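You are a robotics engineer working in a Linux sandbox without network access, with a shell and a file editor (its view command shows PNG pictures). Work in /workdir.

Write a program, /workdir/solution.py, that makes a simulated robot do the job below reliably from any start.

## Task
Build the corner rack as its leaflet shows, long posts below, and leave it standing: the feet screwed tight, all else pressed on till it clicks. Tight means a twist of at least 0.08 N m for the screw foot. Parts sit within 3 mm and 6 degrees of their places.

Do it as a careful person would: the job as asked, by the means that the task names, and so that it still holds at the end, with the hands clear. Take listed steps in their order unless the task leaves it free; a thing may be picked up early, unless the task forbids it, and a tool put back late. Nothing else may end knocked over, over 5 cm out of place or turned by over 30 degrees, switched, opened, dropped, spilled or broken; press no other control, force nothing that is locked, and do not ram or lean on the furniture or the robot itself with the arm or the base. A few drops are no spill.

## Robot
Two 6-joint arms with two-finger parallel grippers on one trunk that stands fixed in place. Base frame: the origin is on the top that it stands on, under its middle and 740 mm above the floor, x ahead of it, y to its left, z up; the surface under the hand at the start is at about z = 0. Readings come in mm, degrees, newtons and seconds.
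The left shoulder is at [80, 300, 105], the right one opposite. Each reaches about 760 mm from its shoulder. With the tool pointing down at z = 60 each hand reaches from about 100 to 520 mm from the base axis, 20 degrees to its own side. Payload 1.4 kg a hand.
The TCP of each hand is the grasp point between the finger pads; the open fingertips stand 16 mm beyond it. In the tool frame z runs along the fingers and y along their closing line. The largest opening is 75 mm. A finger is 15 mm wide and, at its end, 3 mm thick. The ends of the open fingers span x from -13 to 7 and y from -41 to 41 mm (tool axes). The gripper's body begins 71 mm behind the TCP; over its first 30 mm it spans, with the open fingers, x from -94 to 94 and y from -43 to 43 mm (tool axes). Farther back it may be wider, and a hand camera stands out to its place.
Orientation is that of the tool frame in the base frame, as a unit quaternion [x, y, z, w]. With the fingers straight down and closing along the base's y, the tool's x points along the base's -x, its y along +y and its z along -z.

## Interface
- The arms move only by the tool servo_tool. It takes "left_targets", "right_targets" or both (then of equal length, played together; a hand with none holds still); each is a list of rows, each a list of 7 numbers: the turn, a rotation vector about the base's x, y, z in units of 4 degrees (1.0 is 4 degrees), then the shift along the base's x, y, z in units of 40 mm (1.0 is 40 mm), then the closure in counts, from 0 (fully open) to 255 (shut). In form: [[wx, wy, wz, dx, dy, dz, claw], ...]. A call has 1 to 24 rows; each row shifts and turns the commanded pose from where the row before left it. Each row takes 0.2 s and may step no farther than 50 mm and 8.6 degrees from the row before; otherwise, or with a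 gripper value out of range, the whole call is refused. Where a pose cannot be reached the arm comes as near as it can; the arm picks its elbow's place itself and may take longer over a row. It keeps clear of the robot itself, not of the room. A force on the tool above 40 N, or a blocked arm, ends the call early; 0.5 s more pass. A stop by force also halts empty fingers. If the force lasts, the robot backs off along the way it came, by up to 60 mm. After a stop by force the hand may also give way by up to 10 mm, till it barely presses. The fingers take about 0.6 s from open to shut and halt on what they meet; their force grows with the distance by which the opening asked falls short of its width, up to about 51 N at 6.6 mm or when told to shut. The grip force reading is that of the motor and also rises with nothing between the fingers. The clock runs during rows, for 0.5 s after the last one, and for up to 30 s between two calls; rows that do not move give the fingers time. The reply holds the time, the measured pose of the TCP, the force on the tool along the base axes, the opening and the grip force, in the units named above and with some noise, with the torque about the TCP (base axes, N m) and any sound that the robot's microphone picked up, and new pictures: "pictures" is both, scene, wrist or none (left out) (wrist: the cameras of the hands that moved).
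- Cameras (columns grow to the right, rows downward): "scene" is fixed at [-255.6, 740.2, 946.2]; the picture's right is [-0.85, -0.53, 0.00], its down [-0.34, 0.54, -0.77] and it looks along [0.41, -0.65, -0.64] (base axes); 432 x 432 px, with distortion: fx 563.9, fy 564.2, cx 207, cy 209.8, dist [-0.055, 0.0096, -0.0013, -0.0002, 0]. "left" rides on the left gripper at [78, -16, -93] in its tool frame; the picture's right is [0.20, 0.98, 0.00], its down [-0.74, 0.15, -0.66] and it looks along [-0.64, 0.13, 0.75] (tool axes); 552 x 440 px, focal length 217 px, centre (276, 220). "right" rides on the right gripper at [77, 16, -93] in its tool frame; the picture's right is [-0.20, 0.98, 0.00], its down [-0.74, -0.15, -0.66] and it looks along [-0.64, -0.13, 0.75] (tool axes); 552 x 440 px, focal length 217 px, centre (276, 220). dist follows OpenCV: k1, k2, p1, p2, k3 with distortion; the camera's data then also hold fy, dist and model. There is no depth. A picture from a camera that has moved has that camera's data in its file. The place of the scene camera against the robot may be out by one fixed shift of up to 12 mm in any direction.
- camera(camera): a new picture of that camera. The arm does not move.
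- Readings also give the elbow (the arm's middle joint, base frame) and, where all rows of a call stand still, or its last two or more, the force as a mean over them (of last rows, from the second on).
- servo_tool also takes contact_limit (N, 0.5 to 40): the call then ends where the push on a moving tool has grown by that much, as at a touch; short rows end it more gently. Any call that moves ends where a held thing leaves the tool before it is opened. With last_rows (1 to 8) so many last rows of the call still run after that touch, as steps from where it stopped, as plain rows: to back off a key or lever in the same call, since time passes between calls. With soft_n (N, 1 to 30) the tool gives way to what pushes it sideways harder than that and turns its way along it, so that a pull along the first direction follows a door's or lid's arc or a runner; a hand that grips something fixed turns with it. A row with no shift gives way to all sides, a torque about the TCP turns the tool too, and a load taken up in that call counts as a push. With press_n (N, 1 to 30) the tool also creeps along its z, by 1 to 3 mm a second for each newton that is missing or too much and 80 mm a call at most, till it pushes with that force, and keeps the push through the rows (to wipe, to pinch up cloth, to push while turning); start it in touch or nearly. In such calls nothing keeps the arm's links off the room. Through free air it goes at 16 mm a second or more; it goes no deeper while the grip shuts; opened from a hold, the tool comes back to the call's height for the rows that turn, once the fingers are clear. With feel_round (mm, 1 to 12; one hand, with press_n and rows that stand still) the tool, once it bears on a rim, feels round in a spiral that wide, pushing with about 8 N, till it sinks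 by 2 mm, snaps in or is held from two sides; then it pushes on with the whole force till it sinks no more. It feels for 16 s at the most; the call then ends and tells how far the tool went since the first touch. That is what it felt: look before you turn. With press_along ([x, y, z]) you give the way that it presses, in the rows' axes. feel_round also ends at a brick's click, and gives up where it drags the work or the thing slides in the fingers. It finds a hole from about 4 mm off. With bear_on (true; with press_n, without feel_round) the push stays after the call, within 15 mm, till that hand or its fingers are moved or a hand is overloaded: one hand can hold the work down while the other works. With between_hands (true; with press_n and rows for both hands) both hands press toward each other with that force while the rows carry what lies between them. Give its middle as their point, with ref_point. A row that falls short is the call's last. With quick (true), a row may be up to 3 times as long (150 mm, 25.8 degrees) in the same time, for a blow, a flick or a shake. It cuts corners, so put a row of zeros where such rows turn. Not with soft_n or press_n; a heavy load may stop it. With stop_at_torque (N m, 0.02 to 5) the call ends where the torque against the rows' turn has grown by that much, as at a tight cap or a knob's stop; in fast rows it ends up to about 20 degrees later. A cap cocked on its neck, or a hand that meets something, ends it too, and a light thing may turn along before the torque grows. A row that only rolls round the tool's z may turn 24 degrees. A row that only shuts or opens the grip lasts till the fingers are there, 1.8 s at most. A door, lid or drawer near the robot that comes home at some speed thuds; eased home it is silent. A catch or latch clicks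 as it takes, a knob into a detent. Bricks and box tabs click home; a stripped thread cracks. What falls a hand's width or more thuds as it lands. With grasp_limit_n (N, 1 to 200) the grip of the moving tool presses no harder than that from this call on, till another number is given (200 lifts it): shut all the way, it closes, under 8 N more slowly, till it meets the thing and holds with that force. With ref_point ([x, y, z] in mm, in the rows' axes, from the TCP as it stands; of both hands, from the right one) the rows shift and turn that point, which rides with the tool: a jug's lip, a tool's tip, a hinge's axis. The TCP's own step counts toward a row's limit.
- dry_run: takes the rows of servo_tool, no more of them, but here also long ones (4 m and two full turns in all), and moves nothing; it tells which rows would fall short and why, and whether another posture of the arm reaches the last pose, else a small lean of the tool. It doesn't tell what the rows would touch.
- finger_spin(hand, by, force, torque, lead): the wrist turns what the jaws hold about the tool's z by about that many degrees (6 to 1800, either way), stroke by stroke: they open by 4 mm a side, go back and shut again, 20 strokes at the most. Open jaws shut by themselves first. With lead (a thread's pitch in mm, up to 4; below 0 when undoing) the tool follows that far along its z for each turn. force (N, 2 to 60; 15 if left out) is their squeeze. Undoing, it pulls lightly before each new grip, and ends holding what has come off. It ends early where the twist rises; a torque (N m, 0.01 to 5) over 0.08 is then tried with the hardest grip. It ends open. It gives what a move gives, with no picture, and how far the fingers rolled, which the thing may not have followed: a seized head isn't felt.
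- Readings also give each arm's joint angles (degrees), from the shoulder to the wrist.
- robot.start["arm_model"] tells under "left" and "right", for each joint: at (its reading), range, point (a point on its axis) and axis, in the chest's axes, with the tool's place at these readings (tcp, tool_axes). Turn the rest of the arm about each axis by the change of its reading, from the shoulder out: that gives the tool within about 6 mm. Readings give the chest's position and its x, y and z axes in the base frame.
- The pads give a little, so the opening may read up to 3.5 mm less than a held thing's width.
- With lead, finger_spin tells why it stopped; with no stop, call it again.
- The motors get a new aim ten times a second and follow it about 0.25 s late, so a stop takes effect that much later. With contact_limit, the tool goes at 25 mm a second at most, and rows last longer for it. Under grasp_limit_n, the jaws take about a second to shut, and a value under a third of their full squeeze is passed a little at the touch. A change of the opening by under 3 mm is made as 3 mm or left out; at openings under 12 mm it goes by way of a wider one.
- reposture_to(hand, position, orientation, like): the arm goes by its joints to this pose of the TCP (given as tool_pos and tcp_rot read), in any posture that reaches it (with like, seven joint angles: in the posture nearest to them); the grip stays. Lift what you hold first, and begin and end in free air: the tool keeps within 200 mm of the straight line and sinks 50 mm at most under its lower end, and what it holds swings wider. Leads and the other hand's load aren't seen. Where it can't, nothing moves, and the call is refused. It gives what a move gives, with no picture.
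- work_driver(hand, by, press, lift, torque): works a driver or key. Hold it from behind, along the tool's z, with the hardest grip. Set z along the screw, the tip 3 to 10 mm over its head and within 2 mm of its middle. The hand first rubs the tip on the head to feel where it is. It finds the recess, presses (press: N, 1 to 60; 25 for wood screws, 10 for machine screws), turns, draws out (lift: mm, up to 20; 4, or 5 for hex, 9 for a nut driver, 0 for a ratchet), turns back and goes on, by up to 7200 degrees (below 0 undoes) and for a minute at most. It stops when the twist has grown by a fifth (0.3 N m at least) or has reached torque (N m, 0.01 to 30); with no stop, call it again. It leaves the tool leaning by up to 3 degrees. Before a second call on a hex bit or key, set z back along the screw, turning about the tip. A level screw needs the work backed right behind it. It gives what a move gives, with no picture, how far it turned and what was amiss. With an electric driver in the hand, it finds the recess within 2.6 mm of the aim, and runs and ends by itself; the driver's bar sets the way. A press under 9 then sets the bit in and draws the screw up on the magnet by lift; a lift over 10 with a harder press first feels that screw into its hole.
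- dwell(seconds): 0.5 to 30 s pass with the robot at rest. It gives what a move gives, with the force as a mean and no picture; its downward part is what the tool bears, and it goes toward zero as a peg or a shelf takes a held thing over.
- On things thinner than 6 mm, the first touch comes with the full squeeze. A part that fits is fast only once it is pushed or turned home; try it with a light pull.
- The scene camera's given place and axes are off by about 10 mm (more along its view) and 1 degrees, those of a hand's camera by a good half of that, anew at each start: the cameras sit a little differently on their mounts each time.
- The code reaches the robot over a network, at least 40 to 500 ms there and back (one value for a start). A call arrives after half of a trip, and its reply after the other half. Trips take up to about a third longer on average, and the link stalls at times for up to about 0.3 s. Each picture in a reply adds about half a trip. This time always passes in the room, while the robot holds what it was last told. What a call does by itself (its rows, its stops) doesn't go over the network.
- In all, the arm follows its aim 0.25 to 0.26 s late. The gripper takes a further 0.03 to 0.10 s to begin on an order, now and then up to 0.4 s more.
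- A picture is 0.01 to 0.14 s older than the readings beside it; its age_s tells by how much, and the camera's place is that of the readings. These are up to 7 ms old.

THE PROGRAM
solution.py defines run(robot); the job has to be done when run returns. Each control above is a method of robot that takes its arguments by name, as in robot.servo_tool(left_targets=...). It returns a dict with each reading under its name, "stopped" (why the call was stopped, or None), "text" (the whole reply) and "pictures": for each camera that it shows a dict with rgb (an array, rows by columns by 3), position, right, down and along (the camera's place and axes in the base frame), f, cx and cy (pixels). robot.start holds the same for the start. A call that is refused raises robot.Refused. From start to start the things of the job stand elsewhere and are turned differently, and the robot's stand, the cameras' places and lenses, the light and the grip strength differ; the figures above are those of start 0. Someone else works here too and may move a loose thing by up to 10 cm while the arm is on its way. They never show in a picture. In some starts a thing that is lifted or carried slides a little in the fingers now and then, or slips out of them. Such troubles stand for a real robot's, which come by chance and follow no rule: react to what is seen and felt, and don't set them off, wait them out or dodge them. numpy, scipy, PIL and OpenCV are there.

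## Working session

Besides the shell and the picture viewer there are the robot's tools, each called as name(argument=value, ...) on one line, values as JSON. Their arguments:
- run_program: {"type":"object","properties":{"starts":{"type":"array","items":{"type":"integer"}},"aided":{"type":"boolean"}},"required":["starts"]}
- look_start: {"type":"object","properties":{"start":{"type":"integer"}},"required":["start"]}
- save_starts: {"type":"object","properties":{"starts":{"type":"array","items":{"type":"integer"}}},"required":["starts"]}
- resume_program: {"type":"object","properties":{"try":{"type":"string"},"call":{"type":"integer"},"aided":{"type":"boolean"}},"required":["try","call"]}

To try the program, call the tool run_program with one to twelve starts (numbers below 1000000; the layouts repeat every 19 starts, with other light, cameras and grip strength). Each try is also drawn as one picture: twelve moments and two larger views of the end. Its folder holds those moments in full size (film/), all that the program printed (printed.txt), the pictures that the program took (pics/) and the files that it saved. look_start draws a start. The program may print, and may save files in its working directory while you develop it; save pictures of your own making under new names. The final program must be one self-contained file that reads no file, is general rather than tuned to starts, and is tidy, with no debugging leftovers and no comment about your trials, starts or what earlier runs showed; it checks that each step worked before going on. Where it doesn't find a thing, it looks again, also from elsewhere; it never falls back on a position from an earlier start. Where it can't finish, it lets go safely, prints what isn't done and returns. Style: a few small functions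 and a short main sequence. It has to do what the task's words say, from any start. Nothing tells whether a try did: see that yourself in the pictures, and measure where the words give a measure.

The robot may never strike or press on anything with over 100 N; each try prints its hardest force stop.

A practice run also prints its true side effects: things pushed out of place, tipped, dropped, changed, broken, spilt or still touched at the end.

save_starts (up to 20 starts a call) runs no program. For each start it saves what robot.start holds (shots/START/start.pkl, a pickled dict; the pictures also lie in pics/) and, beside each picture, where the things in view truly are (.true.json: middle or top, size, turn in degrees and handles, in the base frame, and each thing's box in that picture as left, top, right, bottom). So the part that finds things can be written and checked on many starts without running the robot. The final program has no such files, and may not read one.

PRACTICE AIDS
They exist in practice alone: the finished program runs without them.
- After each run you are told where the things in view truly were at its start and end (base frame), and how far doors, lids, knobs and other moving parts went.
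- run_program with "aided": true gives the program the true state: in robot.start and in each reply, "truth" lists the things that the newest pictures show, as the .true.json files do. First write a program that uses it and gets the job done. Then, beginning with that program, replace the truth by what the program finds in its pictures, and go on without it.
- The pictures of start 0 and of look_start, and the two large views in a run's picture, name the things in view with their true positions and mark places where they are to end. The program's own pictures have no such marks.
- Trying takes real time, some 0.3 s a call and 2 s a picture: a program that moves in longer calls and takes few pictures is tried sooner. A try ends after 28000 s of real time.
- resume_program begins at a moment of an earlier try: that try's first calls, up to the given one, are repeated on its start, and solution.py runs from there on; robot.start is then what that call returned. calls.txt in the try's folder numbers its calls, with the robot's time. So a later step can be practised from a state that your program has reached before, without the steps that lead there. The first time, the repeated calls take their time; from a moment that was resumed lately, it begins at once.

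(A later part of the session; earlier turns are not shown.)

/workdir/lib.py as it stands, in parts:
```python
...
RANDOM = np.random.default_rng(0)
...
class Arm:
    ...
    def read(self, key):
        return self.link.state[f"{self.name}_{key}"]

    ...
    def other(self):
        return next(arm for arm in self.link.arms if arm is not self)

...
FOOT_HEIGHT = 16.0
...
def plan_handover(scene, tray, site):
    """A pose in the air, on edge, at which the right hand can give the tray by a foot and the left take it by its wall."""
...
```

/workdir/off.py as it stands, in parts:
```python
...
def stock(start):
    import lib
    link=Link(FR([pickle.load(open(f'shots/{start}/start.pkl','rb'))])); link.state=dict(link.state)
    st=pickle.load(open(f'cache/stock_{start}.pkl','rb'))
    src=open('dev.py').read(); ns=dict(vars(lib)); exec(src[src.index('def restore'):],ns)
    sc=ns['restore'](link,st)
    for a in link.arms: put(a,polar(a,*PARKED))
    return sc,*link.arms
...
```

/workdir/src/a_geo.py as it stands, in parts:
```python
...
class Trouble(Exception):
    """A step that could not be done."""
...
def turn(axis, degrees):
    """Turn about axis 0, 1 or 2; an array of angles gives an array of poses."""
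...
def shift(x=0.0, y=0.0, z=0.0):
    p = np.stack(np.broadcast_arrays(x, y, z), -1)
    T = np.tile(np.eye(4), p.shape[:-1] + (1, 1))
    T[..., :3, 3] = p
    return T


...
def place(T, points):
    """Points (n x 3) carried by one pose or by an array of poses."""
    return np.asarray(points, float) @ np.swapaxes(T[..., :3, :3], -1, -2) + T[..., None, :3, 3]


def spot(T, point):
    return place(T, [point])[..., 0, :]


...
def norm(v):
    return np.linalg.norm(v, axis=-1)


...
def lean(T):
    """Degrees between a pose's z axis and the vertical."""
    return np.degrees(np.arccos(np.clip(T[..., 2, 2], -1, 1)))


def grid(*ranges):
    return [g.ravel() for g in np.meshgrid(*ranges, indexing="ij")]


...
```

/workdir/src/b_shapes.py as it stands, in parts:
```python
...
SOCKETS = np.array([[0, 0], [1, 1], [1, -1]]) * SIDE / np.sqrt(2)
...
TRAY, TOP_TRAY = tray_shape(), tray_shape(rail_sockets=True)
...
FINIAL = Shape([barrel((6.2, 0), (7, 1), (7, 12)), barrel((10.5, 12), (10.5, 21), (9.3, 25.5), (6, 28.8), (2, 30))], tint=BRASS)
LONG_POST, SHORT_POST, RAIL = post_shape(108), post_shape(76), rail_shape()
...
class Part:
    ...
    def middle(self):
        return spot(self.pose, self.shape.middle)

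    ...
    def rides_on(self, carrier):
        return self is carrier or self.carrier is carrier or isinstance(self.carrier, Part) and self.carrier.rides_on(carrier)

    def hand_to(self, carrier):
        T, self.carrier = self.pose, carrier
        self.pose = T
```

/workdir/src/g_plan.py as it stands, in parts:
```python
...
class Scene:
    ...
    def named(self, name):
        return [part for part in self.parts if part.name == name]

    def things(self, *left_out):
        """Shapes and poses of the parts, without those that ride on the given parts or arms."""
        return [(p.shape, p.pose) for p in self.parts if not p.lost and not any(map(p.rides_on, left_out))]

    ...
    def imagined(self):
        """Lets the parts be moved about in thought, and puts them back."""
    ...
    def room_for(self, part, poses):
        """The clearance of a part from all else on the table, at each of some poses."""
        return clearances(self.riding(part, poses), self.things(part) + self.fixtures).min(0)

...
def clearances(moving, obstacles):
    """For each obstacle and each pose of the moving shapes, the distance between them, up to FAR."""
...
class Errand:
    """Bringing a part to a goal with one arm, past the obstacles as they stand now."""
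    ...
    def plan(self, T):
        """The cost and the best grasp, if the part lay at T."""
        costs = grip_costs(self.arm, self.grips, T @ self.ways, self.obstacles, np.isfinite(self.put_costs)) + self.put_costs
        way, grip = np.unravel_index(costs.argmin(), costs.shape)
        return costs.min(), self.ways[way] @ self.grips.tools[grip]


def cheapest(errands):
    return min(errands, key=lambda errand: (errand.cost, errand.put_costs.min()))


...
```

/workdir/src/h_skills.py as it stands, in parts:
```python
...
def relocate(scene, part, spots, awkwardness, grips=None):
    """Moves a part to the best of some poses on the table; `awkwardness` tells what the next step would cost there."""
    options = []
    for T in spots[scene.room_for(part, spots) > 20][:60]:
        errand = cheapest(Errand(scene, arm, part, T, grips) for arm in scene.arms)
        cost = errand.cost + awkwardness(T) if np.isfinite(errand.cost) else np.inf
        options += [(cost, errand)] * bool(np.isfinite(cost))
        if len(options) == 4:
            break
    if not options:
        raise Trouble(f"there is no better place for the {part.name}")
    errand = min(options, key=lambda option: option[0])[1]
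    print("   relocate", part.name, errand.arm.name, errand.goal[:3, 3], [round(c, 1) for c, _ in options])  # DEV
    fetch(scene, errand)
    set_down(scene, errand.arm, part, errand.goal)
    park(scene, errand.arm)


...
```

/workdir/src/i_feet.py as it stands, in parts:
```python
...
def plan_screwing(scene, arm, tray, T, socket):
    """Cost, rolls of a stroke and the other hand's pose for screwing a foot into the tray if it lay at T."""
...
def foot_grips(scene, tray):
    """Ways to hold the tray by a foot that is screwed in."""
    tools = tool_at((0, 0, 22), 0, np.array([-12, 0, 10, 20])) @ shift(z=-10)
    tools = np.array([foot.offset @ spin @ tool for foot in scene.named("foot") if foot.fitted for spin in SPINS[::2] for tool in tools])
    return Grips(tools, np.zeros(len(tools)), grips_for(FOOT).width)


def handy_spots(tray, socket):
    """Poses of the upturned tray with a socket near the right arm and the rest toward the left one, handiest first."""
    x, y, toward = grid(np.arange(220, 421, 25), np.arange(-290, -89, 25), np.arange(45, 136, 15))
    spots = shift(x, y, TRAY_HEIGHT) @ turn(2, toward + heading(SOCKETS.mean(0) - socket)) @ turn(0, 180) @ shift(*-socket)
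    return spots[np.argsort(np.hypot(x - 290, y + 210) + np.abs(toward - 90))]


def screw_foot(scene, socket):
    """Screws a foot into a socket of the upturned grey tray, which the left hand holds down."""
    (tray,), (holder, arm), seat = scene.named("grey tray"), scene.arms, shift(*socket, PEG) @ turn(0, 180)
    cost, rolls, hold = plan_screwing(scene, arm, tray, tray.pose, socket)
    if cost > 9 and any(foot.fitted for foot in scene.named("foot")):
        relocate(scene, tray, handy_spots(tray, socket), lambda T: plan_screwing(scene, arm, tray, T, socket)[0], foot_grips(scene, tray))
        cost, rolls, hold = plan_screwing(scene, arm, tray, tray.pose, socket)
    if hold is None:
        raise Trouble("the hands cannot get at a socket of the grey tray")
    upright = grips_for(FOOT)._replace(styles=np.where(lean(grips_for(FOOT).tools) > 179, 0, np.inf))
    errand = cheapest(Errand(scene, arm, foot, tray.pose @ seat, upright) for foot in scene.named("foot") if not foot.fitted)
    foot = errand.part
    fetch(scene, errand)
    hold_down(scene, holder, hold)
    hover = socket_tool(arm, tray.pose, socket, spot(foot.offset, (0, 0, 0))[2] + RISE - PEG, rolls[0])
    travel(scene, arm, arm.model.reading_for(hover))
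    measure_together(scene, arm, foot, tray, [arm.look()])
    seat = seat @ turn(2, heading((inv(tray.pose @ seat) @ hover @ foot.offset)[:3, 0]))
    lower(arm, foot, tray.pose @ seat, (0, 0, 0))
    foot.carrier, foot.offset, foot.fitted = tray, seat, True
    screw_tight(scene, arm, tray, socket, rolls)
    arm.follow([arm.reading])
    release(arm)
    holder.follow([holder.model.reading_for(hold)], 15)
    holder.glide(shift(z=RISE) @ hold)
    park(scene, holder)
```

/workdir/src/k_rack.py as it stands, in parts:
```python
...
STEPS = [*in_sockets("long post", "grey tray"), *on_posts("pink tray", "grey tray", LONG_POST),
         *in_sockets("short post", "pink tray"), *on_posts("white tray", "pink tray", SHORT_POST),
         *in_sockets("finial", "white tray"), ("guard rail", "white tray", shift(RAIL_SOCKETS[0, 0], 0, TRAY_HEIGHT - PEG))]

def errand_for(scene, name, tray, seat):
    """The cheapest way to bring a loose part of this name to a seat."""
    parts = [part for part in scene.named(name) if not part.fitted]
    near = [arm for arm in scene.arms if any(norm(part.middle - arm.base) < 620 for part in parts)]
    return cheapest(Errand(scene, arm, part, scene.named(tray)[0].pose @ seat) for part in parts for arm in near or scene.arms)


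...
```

```bash
cd /workdir && python3 - <<'EOF'
s=open('src/k_rack.py').read()
a=s.index('def errand_for(')
s=s[:a]+'''def errand_for(scene, parts, goal):
    """The cheapest way to bring one of some parts to a goal."""
    return cheapest(Errand(scene, arm, part, goal) for part in parts for arm in scene.arms if arm in arms_near(scene, part))


def arms_near(scene, part):
    distances = [norm(part.middle - arm.base) for arm in scene.arms]
    return [arm for arm, distance in zip(scene.arms, distances) if distance < min(distances) + 120]


def foresee(scene, site, step):
    """The errand for a step, were the rack built up to it at a site."""
    with scene.imagined():
        scene.named("grey tray")[0].pose = site
        for name, tray, seat in STEPS[:step]:
            scene.loose(name)[0].fit(scene.named(tray)[0], seat)
        name, tray, seat = STEPS[step]
        return errand_for(scene, scene.loose(name)[:1], scene.named(tray)[0].pose @ seat)


def lying(shape):
    """How a part lies on the table, with its middle over the origin."""
    T = turn(1, {TRAY: 0, TOP_TRAY: 0, RAIL: 72}.get(shape, 90)) @ shift(*-shape.middle)
    return shift(z=-place(T, np.vstack(shape.pieces))[:, 2].min()) @ T


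def detour_cost(errand):
    """The cost of an errand if its part is first laid down somewhere handy."""
    from_above = lean(lying(errand.part.shape) @ errand.ways[:, None] @ errand.grips.tools).max(0) > 158
    return errand.put_costs[from_above].min() + (30 if errand.part.middle[2] > 20 else 8)


def choose_site(scene):
    """Where the rack is best built: clear of the other things, and so that the hands can bring all of them."""
    tray, = scene.named("grey tray")
    x, y, yaw = grid(np.arange(260, 421, 20), np.arange(-140, 21, 20), np.arange(0, 360, 15))
    sites = shift(x, y, FOOT_HEIGHT) @ turn(2, yaw) @ shift(-SOCKETS[:, 0].mean())
    outlines, crowding = place(sites, TRAY.skin[::9])[..., :2], np.hypot(x - 330, y + 50) / 100
    for part in scene.parts:
        if not part.rides_on(tray):
            apart = cKDTree(place(part.pose, part.shape.skin)[:, :2]).query(outlines)[0].min(1)
            crowding += np.where(apart < 22, 4 if part.shape in (FINIAL, RAIL) else np.inf, 0) + 60 / np.maximum(apart, 22)
    best, least = None, np.inf
    for _ in range(80):
        k = crowding.argmin()
        cost = crowding[k]
        log = []  # DEV
        for step in (11, 7, 3, 10, 9, 8):
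            if cost + 2 * (step > 8) < least:
                errand = foresee(scene, sites[k], step)
                cost += min(errand.cost, detour_cost(errand)) if step not in (8, 9, 10) else detour_cost(errand) / 4
                log.append(round(float(errand.cost), 1))  # DEV
            else:
                cost = np.inf
        if cost < least:
            best, least = sites[k], cost
            chosen = x[k], y[k], yaw[k], round(crowding[k], 1), round(cost, 1), log  # DEV
        crowding[np.hypot(x - x[k], y - y[k]) + 3 * np.abs(yaw - yaw[k]) < 45] = np.inf
    if best is None:
        raise Trouble("there is no room to build the rack")
    print("   site", *chosen)  # DEV
    return best


def lay_ready(scene, errand, keep_free=()):
    """Lays the part of an errand down so that the errand becomes easy, if it is not."""
    part, count = errand.part, 1500

    def awkwardness(T):
        in_the_way = keep_free and clearances([(part.shape, T[None])], keep_free).min() < 15
        return np.inf if in_the_way else errand.plan(T)[0]

    if awkwardness(part.pose) < min(detour_cost(errand), 99):
        return
    x, y, yaw = RANDOM.uniform([130, -520, 0], [540, 260, 360], (count, 3)).T
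    spots = shift(x, y) @ turn(2, yaw) @ lying(part.shape)
    reach = np.abs(norm(spots[:, :3, 3] - errand.arm.base) - 280)
    relocate(scene, part, spots[np.argsort(reach + norm(spots[:, :3, 3] - part.middle) / 5)], awkwardness)


def clear_site(scene, site):
    """Lays the rail and the finials out so that they can be fetched once the rack stands."""
    for step in (11, 8, 9, 10):
        lay_ready(scene, foresee(scene, site, step), [(TRAY, shift(z=-FOOT_HEIGHT) @ site)])
'''
open('src/k_rack.py','w').write(s)
def sub(path,old,new,cnt=1):
    s=open(path).read(); assert s.count(old)>=1,(path,old[:50]); open(path,'w').write(s.replace(old,new,cnt))
sub('src/g_plan.py','''    def things(self''','''    def loose(self, name):
        return [part for part in self.named(name) if not part.fitted]

    def things(self''')
sub('src/b_shapes.py','''    def hand_to(self''','''    def fit(self, tray, seat):
        self.carrier, self.offset, self.fitted = tray, seat, True

    def hand_to(self''')
sub('src/i_feet.py','    foot.carrier, foot.offset, foot.fitted = tray, seat, True','    foot.fit(tray, seat)')
sub('src/i_feet.py','for foot in scene.named("foot") if not foot.fitted)','for foot in scene.loose("foot"))')
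sub('src/h_skills.py','''    for T in spots[scene.room_for(part, spots) > 20][:60]:
        errand = cheapest(Errand(scene, arm, part, T, grips) for arm in scene.arms)
        cost = errand.cost + awkwardness(T) if np.isfinite(errand.cost) else np.inf
        options += [(cost, errand)] * bool(np.isfinite(cost))
        if len(options) == 4:
            break
''','''    for T in spots[scene.room_for(part, spots) > 20][:250]:
        cost = awkwardness(T)
        if np.isfinite(cost):
            errand = errand_for(scene, [part], T, grips)
            options += [(cost + errand.cost, errand)] * bool(np.isfinite(errand.cost))
        if len(options) == 5:
            break
''')
s=open('src/k_rack.py').read()
a=s.index('def errand_for('); b=s.index('def foresee(')
s=s[:a]+s[b:]; open('src/k_rack.py','w').write(s)
sub('src/g_plan.py','''def cheapest(errands):
    return min(errands, key=lambda errand: (errand.cost, errand.put_costs.min()))
''','''def errand_for(scene, parts, goal, grips=None):
    """The cheapest way to bring one of some parts to a goal, by an arm that is near it."""
    errands = [Errand(scene, arm, part, goal, grips) for part in parts for arm in scene.arms
               if norm(part.middle - arm.base) < norm(part.middle - arm.other.base) + 120]
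    return min(errands, key=lambda errand: (errand.cost, norm(errand.part.middle - errand.arm.base)))
''')
sub('src/i_feet.py','cheapest(Errand(scene, arm, foot, tray.pose @ seat, upright) for foot in scene.loose("foot"))','errand_for(scene, scene.loose("foot"), tray.pose @ seat, upright)')
EOF
./build.sh; cat > t.py <<'EOF'
from off import *
import sys,lib
def fetch(sc,e): pass
def set_down(sc,arm,part,goal): part.carrier,part.offset=None,goal
lib.fetch=fetch; lib.set_down=set_down; lib.park=lambda *a:None
for st in map(int,sys.argv[1:]):
    sc,L,R=stock(st); tray,=sc.named('grey tray'); print('==',st,'rail z',sc.named('guard rail')[0].middle); t0=time.time()
    try:
        for socket,foot in zip(sorted(SOCKETS,key=lambda c:norm(spot(tray.pose,[*c,0])-R.base)),sc.named('foot')):
            if plan_screwing(sc,R,tray,tray.pose,socket)[0]>9: relocate(sc,tray,handy_spots(tray,socket),lambda T:plan_screwing(sc,R,tray,T,socket)[0],foot_grips(sc,tray))
            foot.fit(tray,shift(*socket,12)@turn(0,180))
        t1=time.time(); site=choose_site(sc); t2=time.time()
        clear_site(sc,site); plan_handover(sc,tray,site)
        print('   then',[round(float(foresee(sc,site,k).cost),1) for k in range(12)],'%.0f %.0f %.0f s'%(t1-t0,t2-t1,time.time()-t2),flush=True)
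    except Trouble as e: print('   FAIL',e)
EOF
(timeout 570 python3 t.py 0 2 4 8 12 16 > /tmp/a.txt 2>&1 &); timeout 570 python3 t.py 1 3 6 11 14 17 | grep -v handover; sleep 5; grep -v handover /tmp/a.txt
```

```text
== 1 rail z [ 451.1 -183.3    4.1]
   relocate grey tray right [269.2 -89.1  30. ] [np.float64(5.4), np.float64(5.5), np.float64(5.3), np.float64(5.3), np.float64(5.4)]
   relocate grey tray right [ 270. -215.   30.] [np.float64(7.8), np.float64(7.8), np.float64(7.6), np.float64(7.9), np.float64(7.7)]
   site 280 -140 75 6.3 26.1 [inf, 1.7, 1.4, inf, inf, inf]
   relocate guard rail right [ 416.1 -242.     3. ] [np.float64(14.4), np.float64(9.6), np.float64(9.6), np.float64(12.4), np.float64(10.3)]
   FAIL there is no better place for the finial
== 3 rail z [ 488.4 -410.5   27.6]
   relocate grey tray right [269.2 -64.1  30. ] [np.float64(5.4), np.float64(5.3), np.float64(5.5), np.float64(5.3), np.float64(5.3)]
   relocate grey tray right [ 270. -215.   30.] [np.float64(7.8), np.float64(7.8), np.float64(7.6), np.float64(7.8), np.float64(7.7)]
   site 380 -140 180 8.0 23.8 [1.2, 2.0, 4.9, inf, 4.9, inf]
   relocate finial right [ 208.5 -410.8   10.5] [np.float64(16.1), np.float64(12.9), np.float64(11.9), np.float64(10.8), np.float64(9.2)]
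   FAIL there is no better place for the finial
== 6 rail z [ 509.1 -376.3    3.8]
   relocate grey tray right [269.2 -64.1  30. ] [np.float64(5.4), np.float64(5.4), np.float64(5.1), np.float64(5.4), np.float64(5.5)]
   relocate grey tray right [ 295. -190.   30.] [np.float64(7.8), np.float64(8.0), np.float64(7.9), np.float64(7.8), np.float64(8.0)]
   site 260 -60 45 6.0 26.4 [inf, 1.7, 1.8, 10.0, inf, inf]
   FAIL there is no better place for the guard rail
== 11 rail z [ 203.1 -137.1    3.9]
   relocate grey tray right [269.2 -14.1  30. ] [np.float64(5.5), np.float64(5.4), np.float64(5.6), np.float64(7.0), np.float64(5.2)]
   relocate grey tray right [ 345. -165.   30.] [np.float64(10.7), np.float64(7.9), np.float64(9.1), np.float64(8.3), np.float64(8.4)]
   site 320 -100 45 9.9 30.3 [inf, 2.2, 1.4, inf, inf, inf]
   relocate guard rail right [194.1 -99.2   3. ] [np.float64(10.5), np.float64(9.9), np.float64(12.1), np.float64(11.1), np.float64(9.4)]
   relocate finial right [ 186.  -216.4   10.5] [np.float64(11.8), np.float64(19.8), np.float64(12.1), np.float64(11.6), np.float64(12.6)]
   relocate finial right [371.9  23.1  10.5] [np.float64(13.0)]
   relocate finial right [ 215.  -305.4   10.5] [np.float64(12.0), np.float64(8.7), np.float64(9.3), np.float64(10.4), np.float64(9.6)]
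   then [0.7, 0.7, 0.7, 1.4, 1.0, 0.8, 0.8, 2.5, 4.2, 5.1, 4.0, 5.1] 72 22 27 s
```

```bash
cd /workdir; ls -la src; wc -l src/*; cat build.sh; cat /tmp/a.txt | tail -60; ps aux | grep python | head
```

```text
total 112
drwxr-xr-x  2 agent agent  4096 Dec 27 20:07 .
drwxr-xr-x 10 agent agent  4096 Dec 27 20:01 ..
-rw-r--r--  1 agent agent  4827 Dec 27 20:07 a_geo.py
-rw-r--r--  1 agent agent  9384 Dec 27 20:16 b_shapes.py
-rw-r--r--  1 agent agent 10481 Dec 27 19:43 c_vision.py
-rw-r--r--  1 agent agent  8233 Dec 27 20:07 d_find.py
-rw-r--r--  1 agent agent  5664 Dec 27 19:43 e_calib.py
-rw-r--r--  1 agent agent  7402 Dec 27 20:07 f_arm.py
-rw-r--r--  1 agent agent 11556 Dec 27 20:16 g_plan.py
-rw-r--r--  1 agent agent  6329 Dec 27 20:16 h_skills.py
-rw-r--r--  1 agent agent  3453 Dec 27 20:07 h_stock.py
-rw-r--r--  1 agent agent  6626 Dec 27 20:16 i_feet.py
-rw-r--r--  1 agent agent  2933 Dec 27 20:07 j_flip.py
-rw-r--r--  1 agent agent  4307 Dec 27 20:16 k_rack.py
  139 src/a_geo.py
  200 src/b_shapes.py
  205 src/c_vision.py
  162 src/d_find.py
  116 src/e_calib.py
  165 src/f_arm.py
  220 src/g_plan.py
  145 src/h_skills.py
   68 src/h_stock.py
  119 src/i_feet.py
   51 src/j_flip.py
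   92 src/k_rack.py
 1682 total
#!/bin/sh
# usage: build.sh [extra dev files...]  -> solution.py ; always also writes lib.py (for offline tests)
cd /workdir && cat src/*.py > lib.py && cat src/*.py "$@" > solution.py
agent     4355  0.0  0.0   4320  2644 ?        S    20:29   0:00 grep python
```

```bash
cd /workdir; cat src/a_geo.py src/b_shapes.py src/f_arm.py
```

```text
"""Builds the corner rack: feet, long posts, pink tray, short posts, white tray, finials, guard rail.

Lengths are in mm and poses are 4 x 4 matrices in the base frame. The arms are first calibrated on the
trays' hole patterns; every part is then measured in the hand cameras before it is gripped or set in.
"""
import collections
import contextlib
import functools
import itertools

import cv2
import numpy as np
from scipy.linalg import block_diag
from scipy.ndimage import gaussian_filter, map_coordinates
from scipy.optimize import least_squares
from scipy.spatial import ConvexHull, cKDTree
from scipy.spatial.transform import Rotation

UP = np.array([0.0, 0.0, 1.0])


class Trouble(Exception):
    """A step that could not be done."""


# ---------------------------------------------------------------- poses

def turn(axis, degrees):
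    """Turn about axis 0, 1 or 2; an array of angles gives an array of poses."""
    a = np.radians(degrees)
    i, j = (axis + 1) % 3, (axis + 2) % 3
    T = np.tile(np.eye(4), np.shape(a) + (1, 1))
    T[..., i, i] = T[..., j, j] = np.cos(a)
    T[..., j, i], T[..., i, j] = np.sin(a), -np.sin(a)
    return T


def shift(x=0.0, y=0.0, z=0.0):
    p = np.stack(np.broadcast_arrays(x, y, z), -1)
    T = np.tile(np.eye(4), p.shape[:-1] + (1, 1))
    T[..., :3, 3] = p
    return T


def pose(R, p):
    T = shift(*p)
    T[:3, :3] = R
    return T


def inv(T):
    return np.linalg.inv(T)


def place(T, points):
    """Points (n x 3) carried by one pose or by an array of poses."""
    return np.asarray(points, float) @ np.swapaxes(T[..., :3, :3], -1, -2) + T[..., None, :3, 3]


def spot(T, point):
    return place(T, [point])[..., 0, :]


def nudge(T, step, about=(0, 0, 0)):
    """T turned (degrees) about its own point and shifted, both along the base axes."""
    c = spot(T, about)
    return pose(Rotation.from_rotvec(step[:3], degrees=True).as_matrix(), c + step[3:]) @ shift(*-c) @ T


def gap(A, B, about=(0, 0, 0)):
    """The step that nudges B onto A."""
    w = Rotation.from_matrix((A @ inv(B))[..., :3, :3]).as_rotvec(degrees=True)
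    return np.concatenate([w, spot(A, about) - spot(B, about)], -1)


def norm(v):
    return np.linalg.norm(v, axis=-1)


def unit(v):
    return v / (norm(v)[..., None] + 1e-12)


def heading(v):
    return np.degrees(np.arctan2(v[..., 1], v[..., 0]))


def lean(T):
    """Degrees between a pose's z axis and the vertical."""
    return np.degrees(np.arccos(np.clip(T[..., 2, 2], -1, 1)))


def grid(*ranges):
    return [g.ravel() for g in np.meshgrid(*ranges, indexing="ij")]


# ---------------------------------------------------------------- arm kinematics
# Joints: swing, shoulder, elbow, wrist pitch, wrist side, roll.

UPPER_ARM, FOREARM, ELBOW_KINK, WRIST = 264.0, 252.2, 13.77, 74.0
SHOULDER, TCP_FROM_WRIST = (20.0, 0.0, 105.0), np.array([44.0, 0.0, 166.3])
JOINT_LOW = np.array([-120.0, -88, 2, -88, -88, -118])
JOINT_HIGH = np.array([120.0, 118, 175, 88, 88, 118])


def links(base, q):
    """Poses of the shoulder, elbow, pitch joint, side joint and tool."""
    q = np.moveaxis(np.asarray(q, float), -1, 0)
    shoulder = shift(*base) @ turn(2, q[0]) @ shift(*SHOULDER) @ turn(1, q[1])
    elbow = shoulder @ shift(z=UPPER_ARM) @ turn(1, q[2] - ELBOW_KINK)
    pitch = elbow @ shift(z=FOREARM) @ turn(1, q[3] + ELBOW_KINK)
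    side = pitch @ shift(z=WRIST) @ turn(0, q[4])
    return shoulder, elbow, pitch, side, side @ turn(2, q[5]) @ shift(*TCP_FROM_WRIST)


def joints_for(base, T):
    """Joint angles for tool poses; NaN where the arm is too short."""
    wrist = spot(T, -TCP_FROM_WRIST) - base
    swing = heading(wrist)
    R = (turn(2, -swing) @ T)[..., :3, :3]
    pitch = np.arctan2(R[..., 0, 2], R[..., 2, 2]) % (2 * np.pi)
    side, roll = np.arcsin(np.clip(-R[..., 1, 2], -1, 1)), np.arctan2(R[..., 1, 0], R[..., 1, 1])
    out = norm(wrist[..., :2]) - SHOULDER[0] - WRIST * np.sin(pitch)
    up = wrist[..., 2] - SHOULDER[2] - WRIST * np.cos(pitch)
    cosine = (out ** 2 + up ** 2 - UPPER_ARM ** 2 - FOREARM ** 2) / (2 * UPPER_ARM * FOREARM)
    bend = np.arccos(np.where(np.abs(cosine) <= 1, cosine, np.nan))
    upper = np.arctan2(out, up) - np.arctan2(FOREARM * np.sin(bend), UPPER_ARM + FOREARM * np.cos(bend))
    elbow = bend + np.radians(ELBOW_KINK)
    return np.degrees(np.stack([np.radians(swing), upper, elbow, pitch - upper - elbow, side, roll], -1))


def joint_room(q):
    """Degrees left to the nearest joint limit."""
    return np.nan_to_num(np.minimum(q - JOINT_LOW, JOINT_HIGH - q).min(-1), nan=-99.0)


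def tool_at(point, toward, tilt=0.0, roll=0.0, side=0.0):
    """Tool pose: straight down, then tilted so that the fingers point along the heading `toward`."""
    return shift(*point) @ turn(2, toward) @ turn(1, 180 - np.asarray(tilt)) @ turn(0, side) @ turn(2, roll)


# ---------------------------------------------------------------- shapes

FAR = 25.0


def arc(radius, z, degrees, centre=(0, 0)):
    a = np.radians(degrees)
    return np.c_[centre[0] + radius * np.cos(a), centre[1] + radius * np.sin(a), np.full(len(a), z)]


def barrel(*profile, centre=(0, 0)):
    """Corners of a round piece, from (radius, z) pairs."""
    return np.vstack([arc(r, z, np.arange(0, 360, 12), centre) for r, z in profile])


def box(xs, ys, zs):
    return np.array(list(itertools.product(xs, ys, zs)), float)


def slab(outline, *heights):
    return np.array([[p[0], p[1], z] for p in outline for z in heights])


def edge(points):
    """A sharp edge as rows of point and direction."""
    return np.c_[points, unit(np.gradient(points, axis=0, edge_order=2))]


def rim(radius, z, centre, count):
    return edge(arc(radius, z, np.arange(-1, count + 1) * 360 / count, centre))[1:-1]


def surface(corners, spacing):
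    """Points spread evenly over a convex piece."""
    points = []
    for triangle in corners[ConvexHull(corners).simplices]:
        a, b, c = np.roll(triangle, 1 - norm(triangle - np.roll(triangle, 1, 0)).argmin(), 0)
        u, v = grid(*[np.linspace(0, 1, int(norm(side) * 1.5 / spacing) + 2) for side in (b - a, c - a)])
        points.append((a + u[:, None] * (b - a)) * (1 - v[:, None]) + v[:, None] * c)
    points = np.vstack(points)
    points = points[np.argsort(-norm(points - corners.mean(0)))]
    return points[np.unique(np.floor(points / spacing).astype(int) @ [1, 1000, 1000000], return_index=True)[1]]


class Shape:
    """A union of convex pieces. It is seen by its sharp edges, or by its outline in a colour (`tint`)."""

    def __init__(self, pieces, spacing=4.0, edges=None, tint=None):
        self.pieces, self.edges, self.tint = pieces, edges, tint
        self.planes = [np.unique(ConvexHull(p).equations.round(5), axis=0) for p in pieces]
        spacings = np.broadcast_to(spacing, len(pieces))
        skins, corners = [surface(*pair) for pair in zip(pieces, spacings)], np.vstack(pieces)
        self.skin, self.pads = np.vstack(skins), np.repeat(np.maximum(spacings - 4, 0) / 2, list(map(len, skins)))
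        self.middle, self.half = (corners.min(0) + corners.max(0)) / 2, np.ptp(corners, axis=0) / 2
        self.reach = norm(corners - self.middle).max()

    def distance(self, points, far=FAR):
        """A lower bound of the points' distance from the shape, below zero inside; rough beyond `far`."""
        distance = np.maximum.reduce([np.abs(points[..., k] - self.middle[k]) - self.half[k] for k in range(3)])
        near = distance < far
        if near.any():
            closest = np.minimum.reduce([(p[:, :3] @ points[near].T + p[:, 3:]).max(0) for p in self.planes])
            distance[near] = np.maximum(closest, distance[near])
        return distance

    def hides(self, eye, points, slack=1.5):
        """Which points lie behind the shape as seen from the eye, all in the shape's frame."""
        rays, hidden = points - eye, np.zeros(len(points), bool)
        length = norm(rays)
        near = norm(np.cross(rays, self.middle - eye)) < self.reach * length
        for planes in self.planes if near.any() else []:
            slope = rays[near] @ planes[:, :3].T + 1e-9
            hit = -(planes[:, :3] @ eye + planes[:, 3]) / slope
            enter, leave = np.where(slope < 0, hit, 0).max(1), np.where(slope > 0, hit, 9).min(1)
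            hidden[near] |= (enter < leave) & (enter < 1 - slack / length[near])
        return hidden


# A tray's frame: origin under its corner socket, x along its middle line, z up when it stands upright.
SIDE = 128.5
SOCKETS = np.array([[0, 0], [1, 1], [1, -1]]) * SIDE / np.sqrt(2)
RAIL_SOCKETS = np.array([[113.6, 57.9], [113.6, -57.9]])
TRAY_HEIGHT, WALL_TOP, FLOOR_TOP = 30.0, 27.6, 2.7
DRAINS = np.vstack([arc(r, 0, np.linspace(-33, 33, n))
                    for r, n in ((35.1, 3), (55.2, 5), (75.3, 7), (95.4, 9), (113.4, 9))])


def side_wall(sign, offset, z, lengths):
    return place(turn(2, 45 * sign), [[s, sign * offset, z] for s in lengths])


def tray_shape(rail_sockets=False):
    walls = [np.vstack([side_wall(s, d, 0, (0, SIDE)) for d in (9.0, 6.5)]) for s in (1, -1)]
    walls += [np.vstack([arc(SIDE + d, 0, [a, a + 15]) for d in (9.5, 7.0)]) for a in range(-45, 45, 15)]
    pieces = [slab(w, 0, WALL_TOP) for w in walls] + [slab(np.vstack(walls), 0, FLOOR_TOP)]
    pieces += [barrel((10.4, 0), (10.4, TRAY_HEIGHT), centre=c) for c in SOCKETS]
    edges = [rim(r, z, c, 8) for c in DRAINS for r, z in ((2.7, 0.6), (3.2, FLOOR_TOP))]
    edges += [rim(8.7, z, c, 32) for c in SOCKETS for z in (0, TRAY_HEIGHT)]
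    for out, z in ((9.0, 0.3), (9.0, WALL_TOP), (6.4, WALL_TOP)):
        edges += [edge(side_wall(s, out, z, np.linspace(14, SIDE - 14, 20))) for s in (1, -1)]
        edges += [edge(arc(SIDE + out, z, np.linspace(-38, 38, 36)))]
    if rail_sockets:
        pieces += [barrel((6.0, 0), (6.0, TRAY_HEIGHT), centre=c) for c in RAIL_SOCKETS]
        edges += [rim(4.9, TRAY_HEIGHT, c, 16) for c in RAIL_SOCKETS]
    return Shape(pieces, 7, np.vstack(edges))


TRAY, TOP_TRAY = tray_shape(), tray_shape(rail_sockets=True)

BRASS, BLACK = np.array([0.0, 1.0, -1.0]), np.full(3, -1 / 3)


def post_shape(length):
    return Shape([barrel((6.2, 0), (7, 1), (7, length - 1), (6.2, length))], tint=BRASS)


def rail_shape(radius=3.2, height=44.2, mitre=6.0):
    """The guard rail; its origin lies between the ends of its legs."""
    x, y = RAIL_SOCKETS[0]
    bend, spread = np.hypot(x, y), np.degrees(np.arctan2(y, x))
    bar = arc(bend, height, np.linspace(-1, 1, 7) * (spread - np.degrees(mitre / bend)), (-x, 0))
    line = np.vstack([[[0, -y, 0], [0, -y, height - mitre]], bar, [[0, y, height - mitre], [0, y, 0]]])
    pieces = []
    for a, b in zip(line, line[1:]):
        along = Rotation.align_vectors([b - a], [UP])[0].as_matrix()
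        pieces.append(place(pose(along, a), barrel((radius, 0), (radius, norm(b - a)))[::2]))
    return Shape(pieces, tint=BRASS)


# Feet and finials have their origin at the peg's end and posts at one end, with z along the axis.
FOOT = Shape([barrel((7, 0), (7, 12)), barrel((13.6, 12), (13.6, 28))], tint=BLACK)
FINIAL = Shape([barrel((6.2, 0), (7, 1), (7, 12)), barrel((10.5, 12), (10.5, 21), (9.3, 25.5), (6, 28.8), (2, 30))], tint=BRASS)
LONG_POST, SHORT_POST, RAIL = post_shape(108), post_shape(76), rail_shape()

# The wooden block holds the parts in rows of three holes.
BLOCK_TOP, BLOCK_COLUMNS, BLOCK_ROWS = 21.0, (56, 0, -56), {"foot": -105, "finial": -49, "short post": 7, "long post": 63}


def block_shape():
    edges = [edge(np.linspace([-135, y, z], [135, y, z], 50)) for y in (-84, 84) for z in (0.5, BLOCK_TOP)]
    edges += [edge(np.linspace([x, -76, z], [x, 76, z], 30)) for x in (-142, 142) for z in (0.5, BLOCK_TOP)]
    edges += [rim(7.7, BLOCK_TOP, (BLOCK_ROWS["finial"], y), 24) for y in BLOCK_COLUMNS]
    return Shape([box((-142, 142), (-84, 84), (0, BLOCK_TOP))], 50, np.vstack(edges))


BLOCK = block_shape()

# A finger's frame is the tool's, moved out to its pad; it is given for the finger on the +y side.
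FINGER_LAYERS = [box((-8, 6), (0, 3), [17]), box((-26, 6), (0, 7), [0]), box((-46, 7), (0, 14), [-20]),
                 box((-68, 8), (0, 30), [-37]), box((-100, 10), (0, 30), [-50, -65])]
FINGERS = {sign: Shape([np.vstack(pair) * [1, sign, 1] for pair in zip(FINGER_LAYERS, FINGER_LAYERS[1:])], [4, 7, 10, 15])
           for sign in (1, -1)}
PALM = Shape([box((-95, 14), (-46, 46), (-85, -62))], 16)
FINGERTIP, OPEN = np.array([4.8, 39.7, 17.2]), 75.0
CAMERAS = {name: Shape([box((68, 102), (y - 16, y + 16), (-124, -90)), box((-16, 75), (y - 14, y + 14), (-130, -100))], 16)
           for name, y in (("left", -16), ("right", 16))}
GRIP_MOTOR = Shape([barrel((30, -180), (30, -85), centre=(-44, 0))[::2]], 20)
SIDE_MOTOR = Shape([box((-84, 32), (-32, 32), (-34, 32))], 24)
LINKS = [Shape([barrel((r, -25), (r, length + 20))[::2]], 28) for r, length in ((42, UPPER_ARM), (36, FOREARM), (34, 30))]


class Part:
    """A thing on the table, in the rack or in a hand; its pose is kept relative to what carries it."""

    def __init__(self, name, shape, T):
        self.name, self.shape, self.carrier, self.offset = name, shape, None, T
        self.lost = self.fitted = False

    @property
    def pose(self):
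        return self.offset if self.carrier is None else self.carrier.pose @ self.offset

    @pose.setter
    def pose(self, T):
        self.offset = T if self.carrier is None else inv(self.carrier.pose) @ T

    @property
    def middle(self):
        return spot(self.pose, self.shape.middle)

    @property
    def root(self):
        """The part itself, or the tray that it is fitted to and that moves with it as one."""
        return self.carrier.root if self.fitted else self

    def shift_to(self, T):
        """Puts the part at a pose, together with all that it is fitted to."""
        self.root.pose = T @ inv(self.pose) @ self.root.pose

    def rides_on(self, carrier):
        return self is carrier or self.carrier is carrier or isinstance(self.carrier, Part) and self.carrier.rides_on(carrier)

    def fit(self, tray, seat):
        self.carrier, self.offset, self.fitted = tray, seat, True

    def hand_to(self, carrier):
        T, self.carrier = self.pose, carrier
        self.pose = T


# ---------------------------------------------------------------- driving the arms

BASES = {"left": np.array([60.0, 300.0, 0.0]), "right": np.array([60.0, -300.0, 0.0])}
GIVE = np.degrees(1 / np.array([80.0, 80, 80, 10, 10, 10]))  # degrees off its aim at which a joint gives one N m
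PLAY = np.array([1.0, 1.5, 2.0, 4.0, 3.5, 3.0])  # most degrees by which a load and friction hold a joint off its aim
ROW_UNITS, ROW_TURN, QUICK_TURN, ROW_SHIFT = np.array([4, 4, 4, 40, 40, 40]), 7.0, 16.0, 30.0


class Stopped(Trouble):
    """The robot ended a move early."""


class Link:
    """The robot's controls, keeping the newest readings and the sounds heard."""

    def __init__(self, robot):
        self.robot, self.state, self.sounds = robot, robot.start, []
        self.arms = [Arm(self, name) for name in BASES]

    def call(self, control, **arguments):
        try:
            self.state = getattr(self.robot, control)(**arguments)
        except self.robot.Refused as refusal:
            raise Trouble(f"the robot refused {control}: {refusal}") from refusal
        self.sounds += [str(value) for key, value in self.state.items() if "sound" in key]
        return self.state


class Arm:
    """One arm. Poses given to it are true poses; it works out the readings that belong to them."""

    def __init__(self, link, name):
        self.link, self.name, self.base, self.claw, self.table_tone = link, name, BASES[name], 0, None
        self.aim, picture = self.reading, link.state["pictures"][name]
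        camera = pose(np.transpose([picture[k] for k in ("right", "down", "along")]), picture["position"])
        self.model = Calibration(self.base, self.reading, inv(self.read_pose) @ camera)

    def read(self, key):
        return self.link.state[f"{self.name}_{key}"]

    @property
    def read_pose(self):
        return pose(Rotation.from_quat(self.read("tcp_rot")).as_matrix(), self.read("tool_pos"))

    @property
    def reading(self):
        return joints_for(self.base, self.read_pose)

    @property
    def pose(self):
        return self.model.true_pose(self.reading)

    @property
    def opening(self):
        return self.read("gripper_width")

    @property
    def other(self):
        return next(arm for arm in self.link.arms if arm is not self)

    def body(self, readings, opening):
        """The arm's shapes and their poses, from the upper arm to the fingers."""
        *frames, side, tool = self.model.true_links(readings)
        hand = [(SIDE_MOTOR, side), (GRIP_MOTOR, tool), (CAMERAS[self.name], tool), (PALM, tool)]
        return [*zip(LINKS, frames), *hand, *[(FINGERS[s], tool @ shift(y=s * opening / 2)) for s in (1, -1)]]

    def look(self):
        return Shot(self, self.link.robot.camera(camera=self.name)["pictures"][self.name]["rgb"])

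    def follow(self, aims, pace=ROW_SHIFT, rest=1, **options):
        """Commands these joint readings one after another, by at most `pace` mm a row, then rests."""
        path = [self.aim]
        for aim in aims:
            path += list(joint_line(path[-1], aim, pace, QUICK_TURN if "quick" in options else ROW_TURN)[1:])
        poses = links(self.base, path + path[-1:] * rest)[-1]
        rows = [[*map(float, step / ROW_UNITS), self.claw] for step in gap(poses[1:], poses[:-1])]
        for first in range(0, len(rows), 24):
            reply = self.link.call("servo_tool", **{f"{self.name}_targets": rows[first:first + 24]}, **options)
            stopped = reply["stopped"] or next((key for key in reply if "out of reach" in key), None)
            if stopped:
                self.aim, self.other.aim = self.reading, self.other.reading
                raise Stopped(stopped)
        self.aim = path[-1]

    @property
    def lead(self):
        """By how much weight and friction hold the joints off their aims."""
        return np.clip(self.aim - self.reading, -PLAY, PLAY)

    def glide(self, T, pace=10.0):
        """Moves the tool from where it truly is along a straight line, by at most `pace` mm a row."""
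        start = self.pose
        step = gap(T, start)
        count = int(max(norm(step[:3]) / (pace / 2), norm(step[3:]) / pace)) + 1
        self.follow(self.model.reading_for(np.array([nudge(start, step * (k + 1) / count) for k in range(count)])) + self.lead)

    def settle(self, T, within=0.7, about=(0, 0, 0)):
        """Brings the tool to a pose and takes out what the joints' friction leaves over at a point of it."""
        for _ in range(8):
            miss = norm(gap(T, self.pose, about).reshape(2, 3)).max()
            if miss < within:
                break
            self.glide(T, np.clip(miss / 3, 3, 10))

    def strain(self, T, force, point=(0, 0, 0)):
        """How far beyond their readings the soft joints must aim for a point of the tool at poses T to push with a force."""
        readings = self.model.reading_for(T)[..., None, :] + np.eye(7, 6, -1) * 0.01
        work = spot(self.model.true_pose(readings), point) @ force / 1000
        return (GIVE + SAG) * (work[..., 1:] - work[..., :1]) / np.radians(0.01)

    def leaning(self, T, force, point=(0, 0, 0)):
        return self.model.reading_for(T) + self.strain(T, force, point)

    def open_to(self, width):
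        claw = claw_for(width)
        if claw != self.claw:
            self.claw = claw
            self.follow([], rest=3, grasp_limit_n=200)

    def grip(self, newtons=200):
        self.claw = 255
        self.follow([], rest=6, grasp_limit_n=newtons)


def claw_for(width):
    return int(round(255 * (1 - min(width, OPEN) / OPEN)))


def joint_line(start, goal, pace, degrees=ROW_TURN):
    """Readings between two postures, close enough together to be rows."""
    if not np.isfinite(goal).all():
        raise Trouble("a goal lies out of reach")
    poses = links((0, 0, 0), np.linspace(start, goal, 21))[-1]
    steps = gap(poses[1:], poses[:-1]) * 20
    return np.linspace(start, goal, int(max(norm(steps[:, :3]).max() / degrees, norm(steps[:, 3:]).max() / pace)) + 2)


# Survey views as distance and heading from the arm's base, height, tilt, roll and side tilt.
SURVEY = {
    "right": [(420, 18, 180, 22), (430, -4, 180, 22), (330, -6, 165, 9), (230, -8, 160, 4), (150, -8, 150, 6),
              (170, 25, 150, 3), (190, 55, 145, 0), (300, 10, 165, 8), (300, 45, 145, 2), (390, 40, 150, 15),
              (330, 35, 135, 5, 60), (330, 35, 135, 5, -60), (330, 35, 135, 10, 0, 25), (330, 35, 135, 10, 0, -25),
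              (400, 32, 135, 35), (270, 30, 140, 0, 30), (270, 30, 140, 0, -30), (340, 62, 140, 5), (420, 58, 150, 20)],
    "left": [(420, -25, 150, 18), (320, -35, 145, 3), (200, -50, 145, 0), (290, -65, 145, 0), (400, -50, 150, 15),
             (270, -45, 130, 0, 60), (270, -45, 130, 0, -60), (270, -45, 130, 5, 0, 25), (270, -45, 130, 5, 0, -25),
             (330, -45, 130, 35)]}
RAISED, PARKED = (337, 0, 165, 10), (250, 0, 200, 20)


def polar(arm, distance, toward, z, *angles):
    """The readings for a tool pose given as in SURVEY."""
    return arm.model.reading_for(tool_at(arm.base + arc(distance, z, [toward])[0], toward, *angles))


def survey(arm):
    """Pictures of the table from above; the arm ends parked."""
    shots = []
    for view in SURVEY[arm.name]:
        arm.follow([polar(arm, *view)])
        shots.append(arm.look())
    arm.follow([polar(arm, *PARKED)])
    arm.table_tone = table_tone(shots)
    return shots
```

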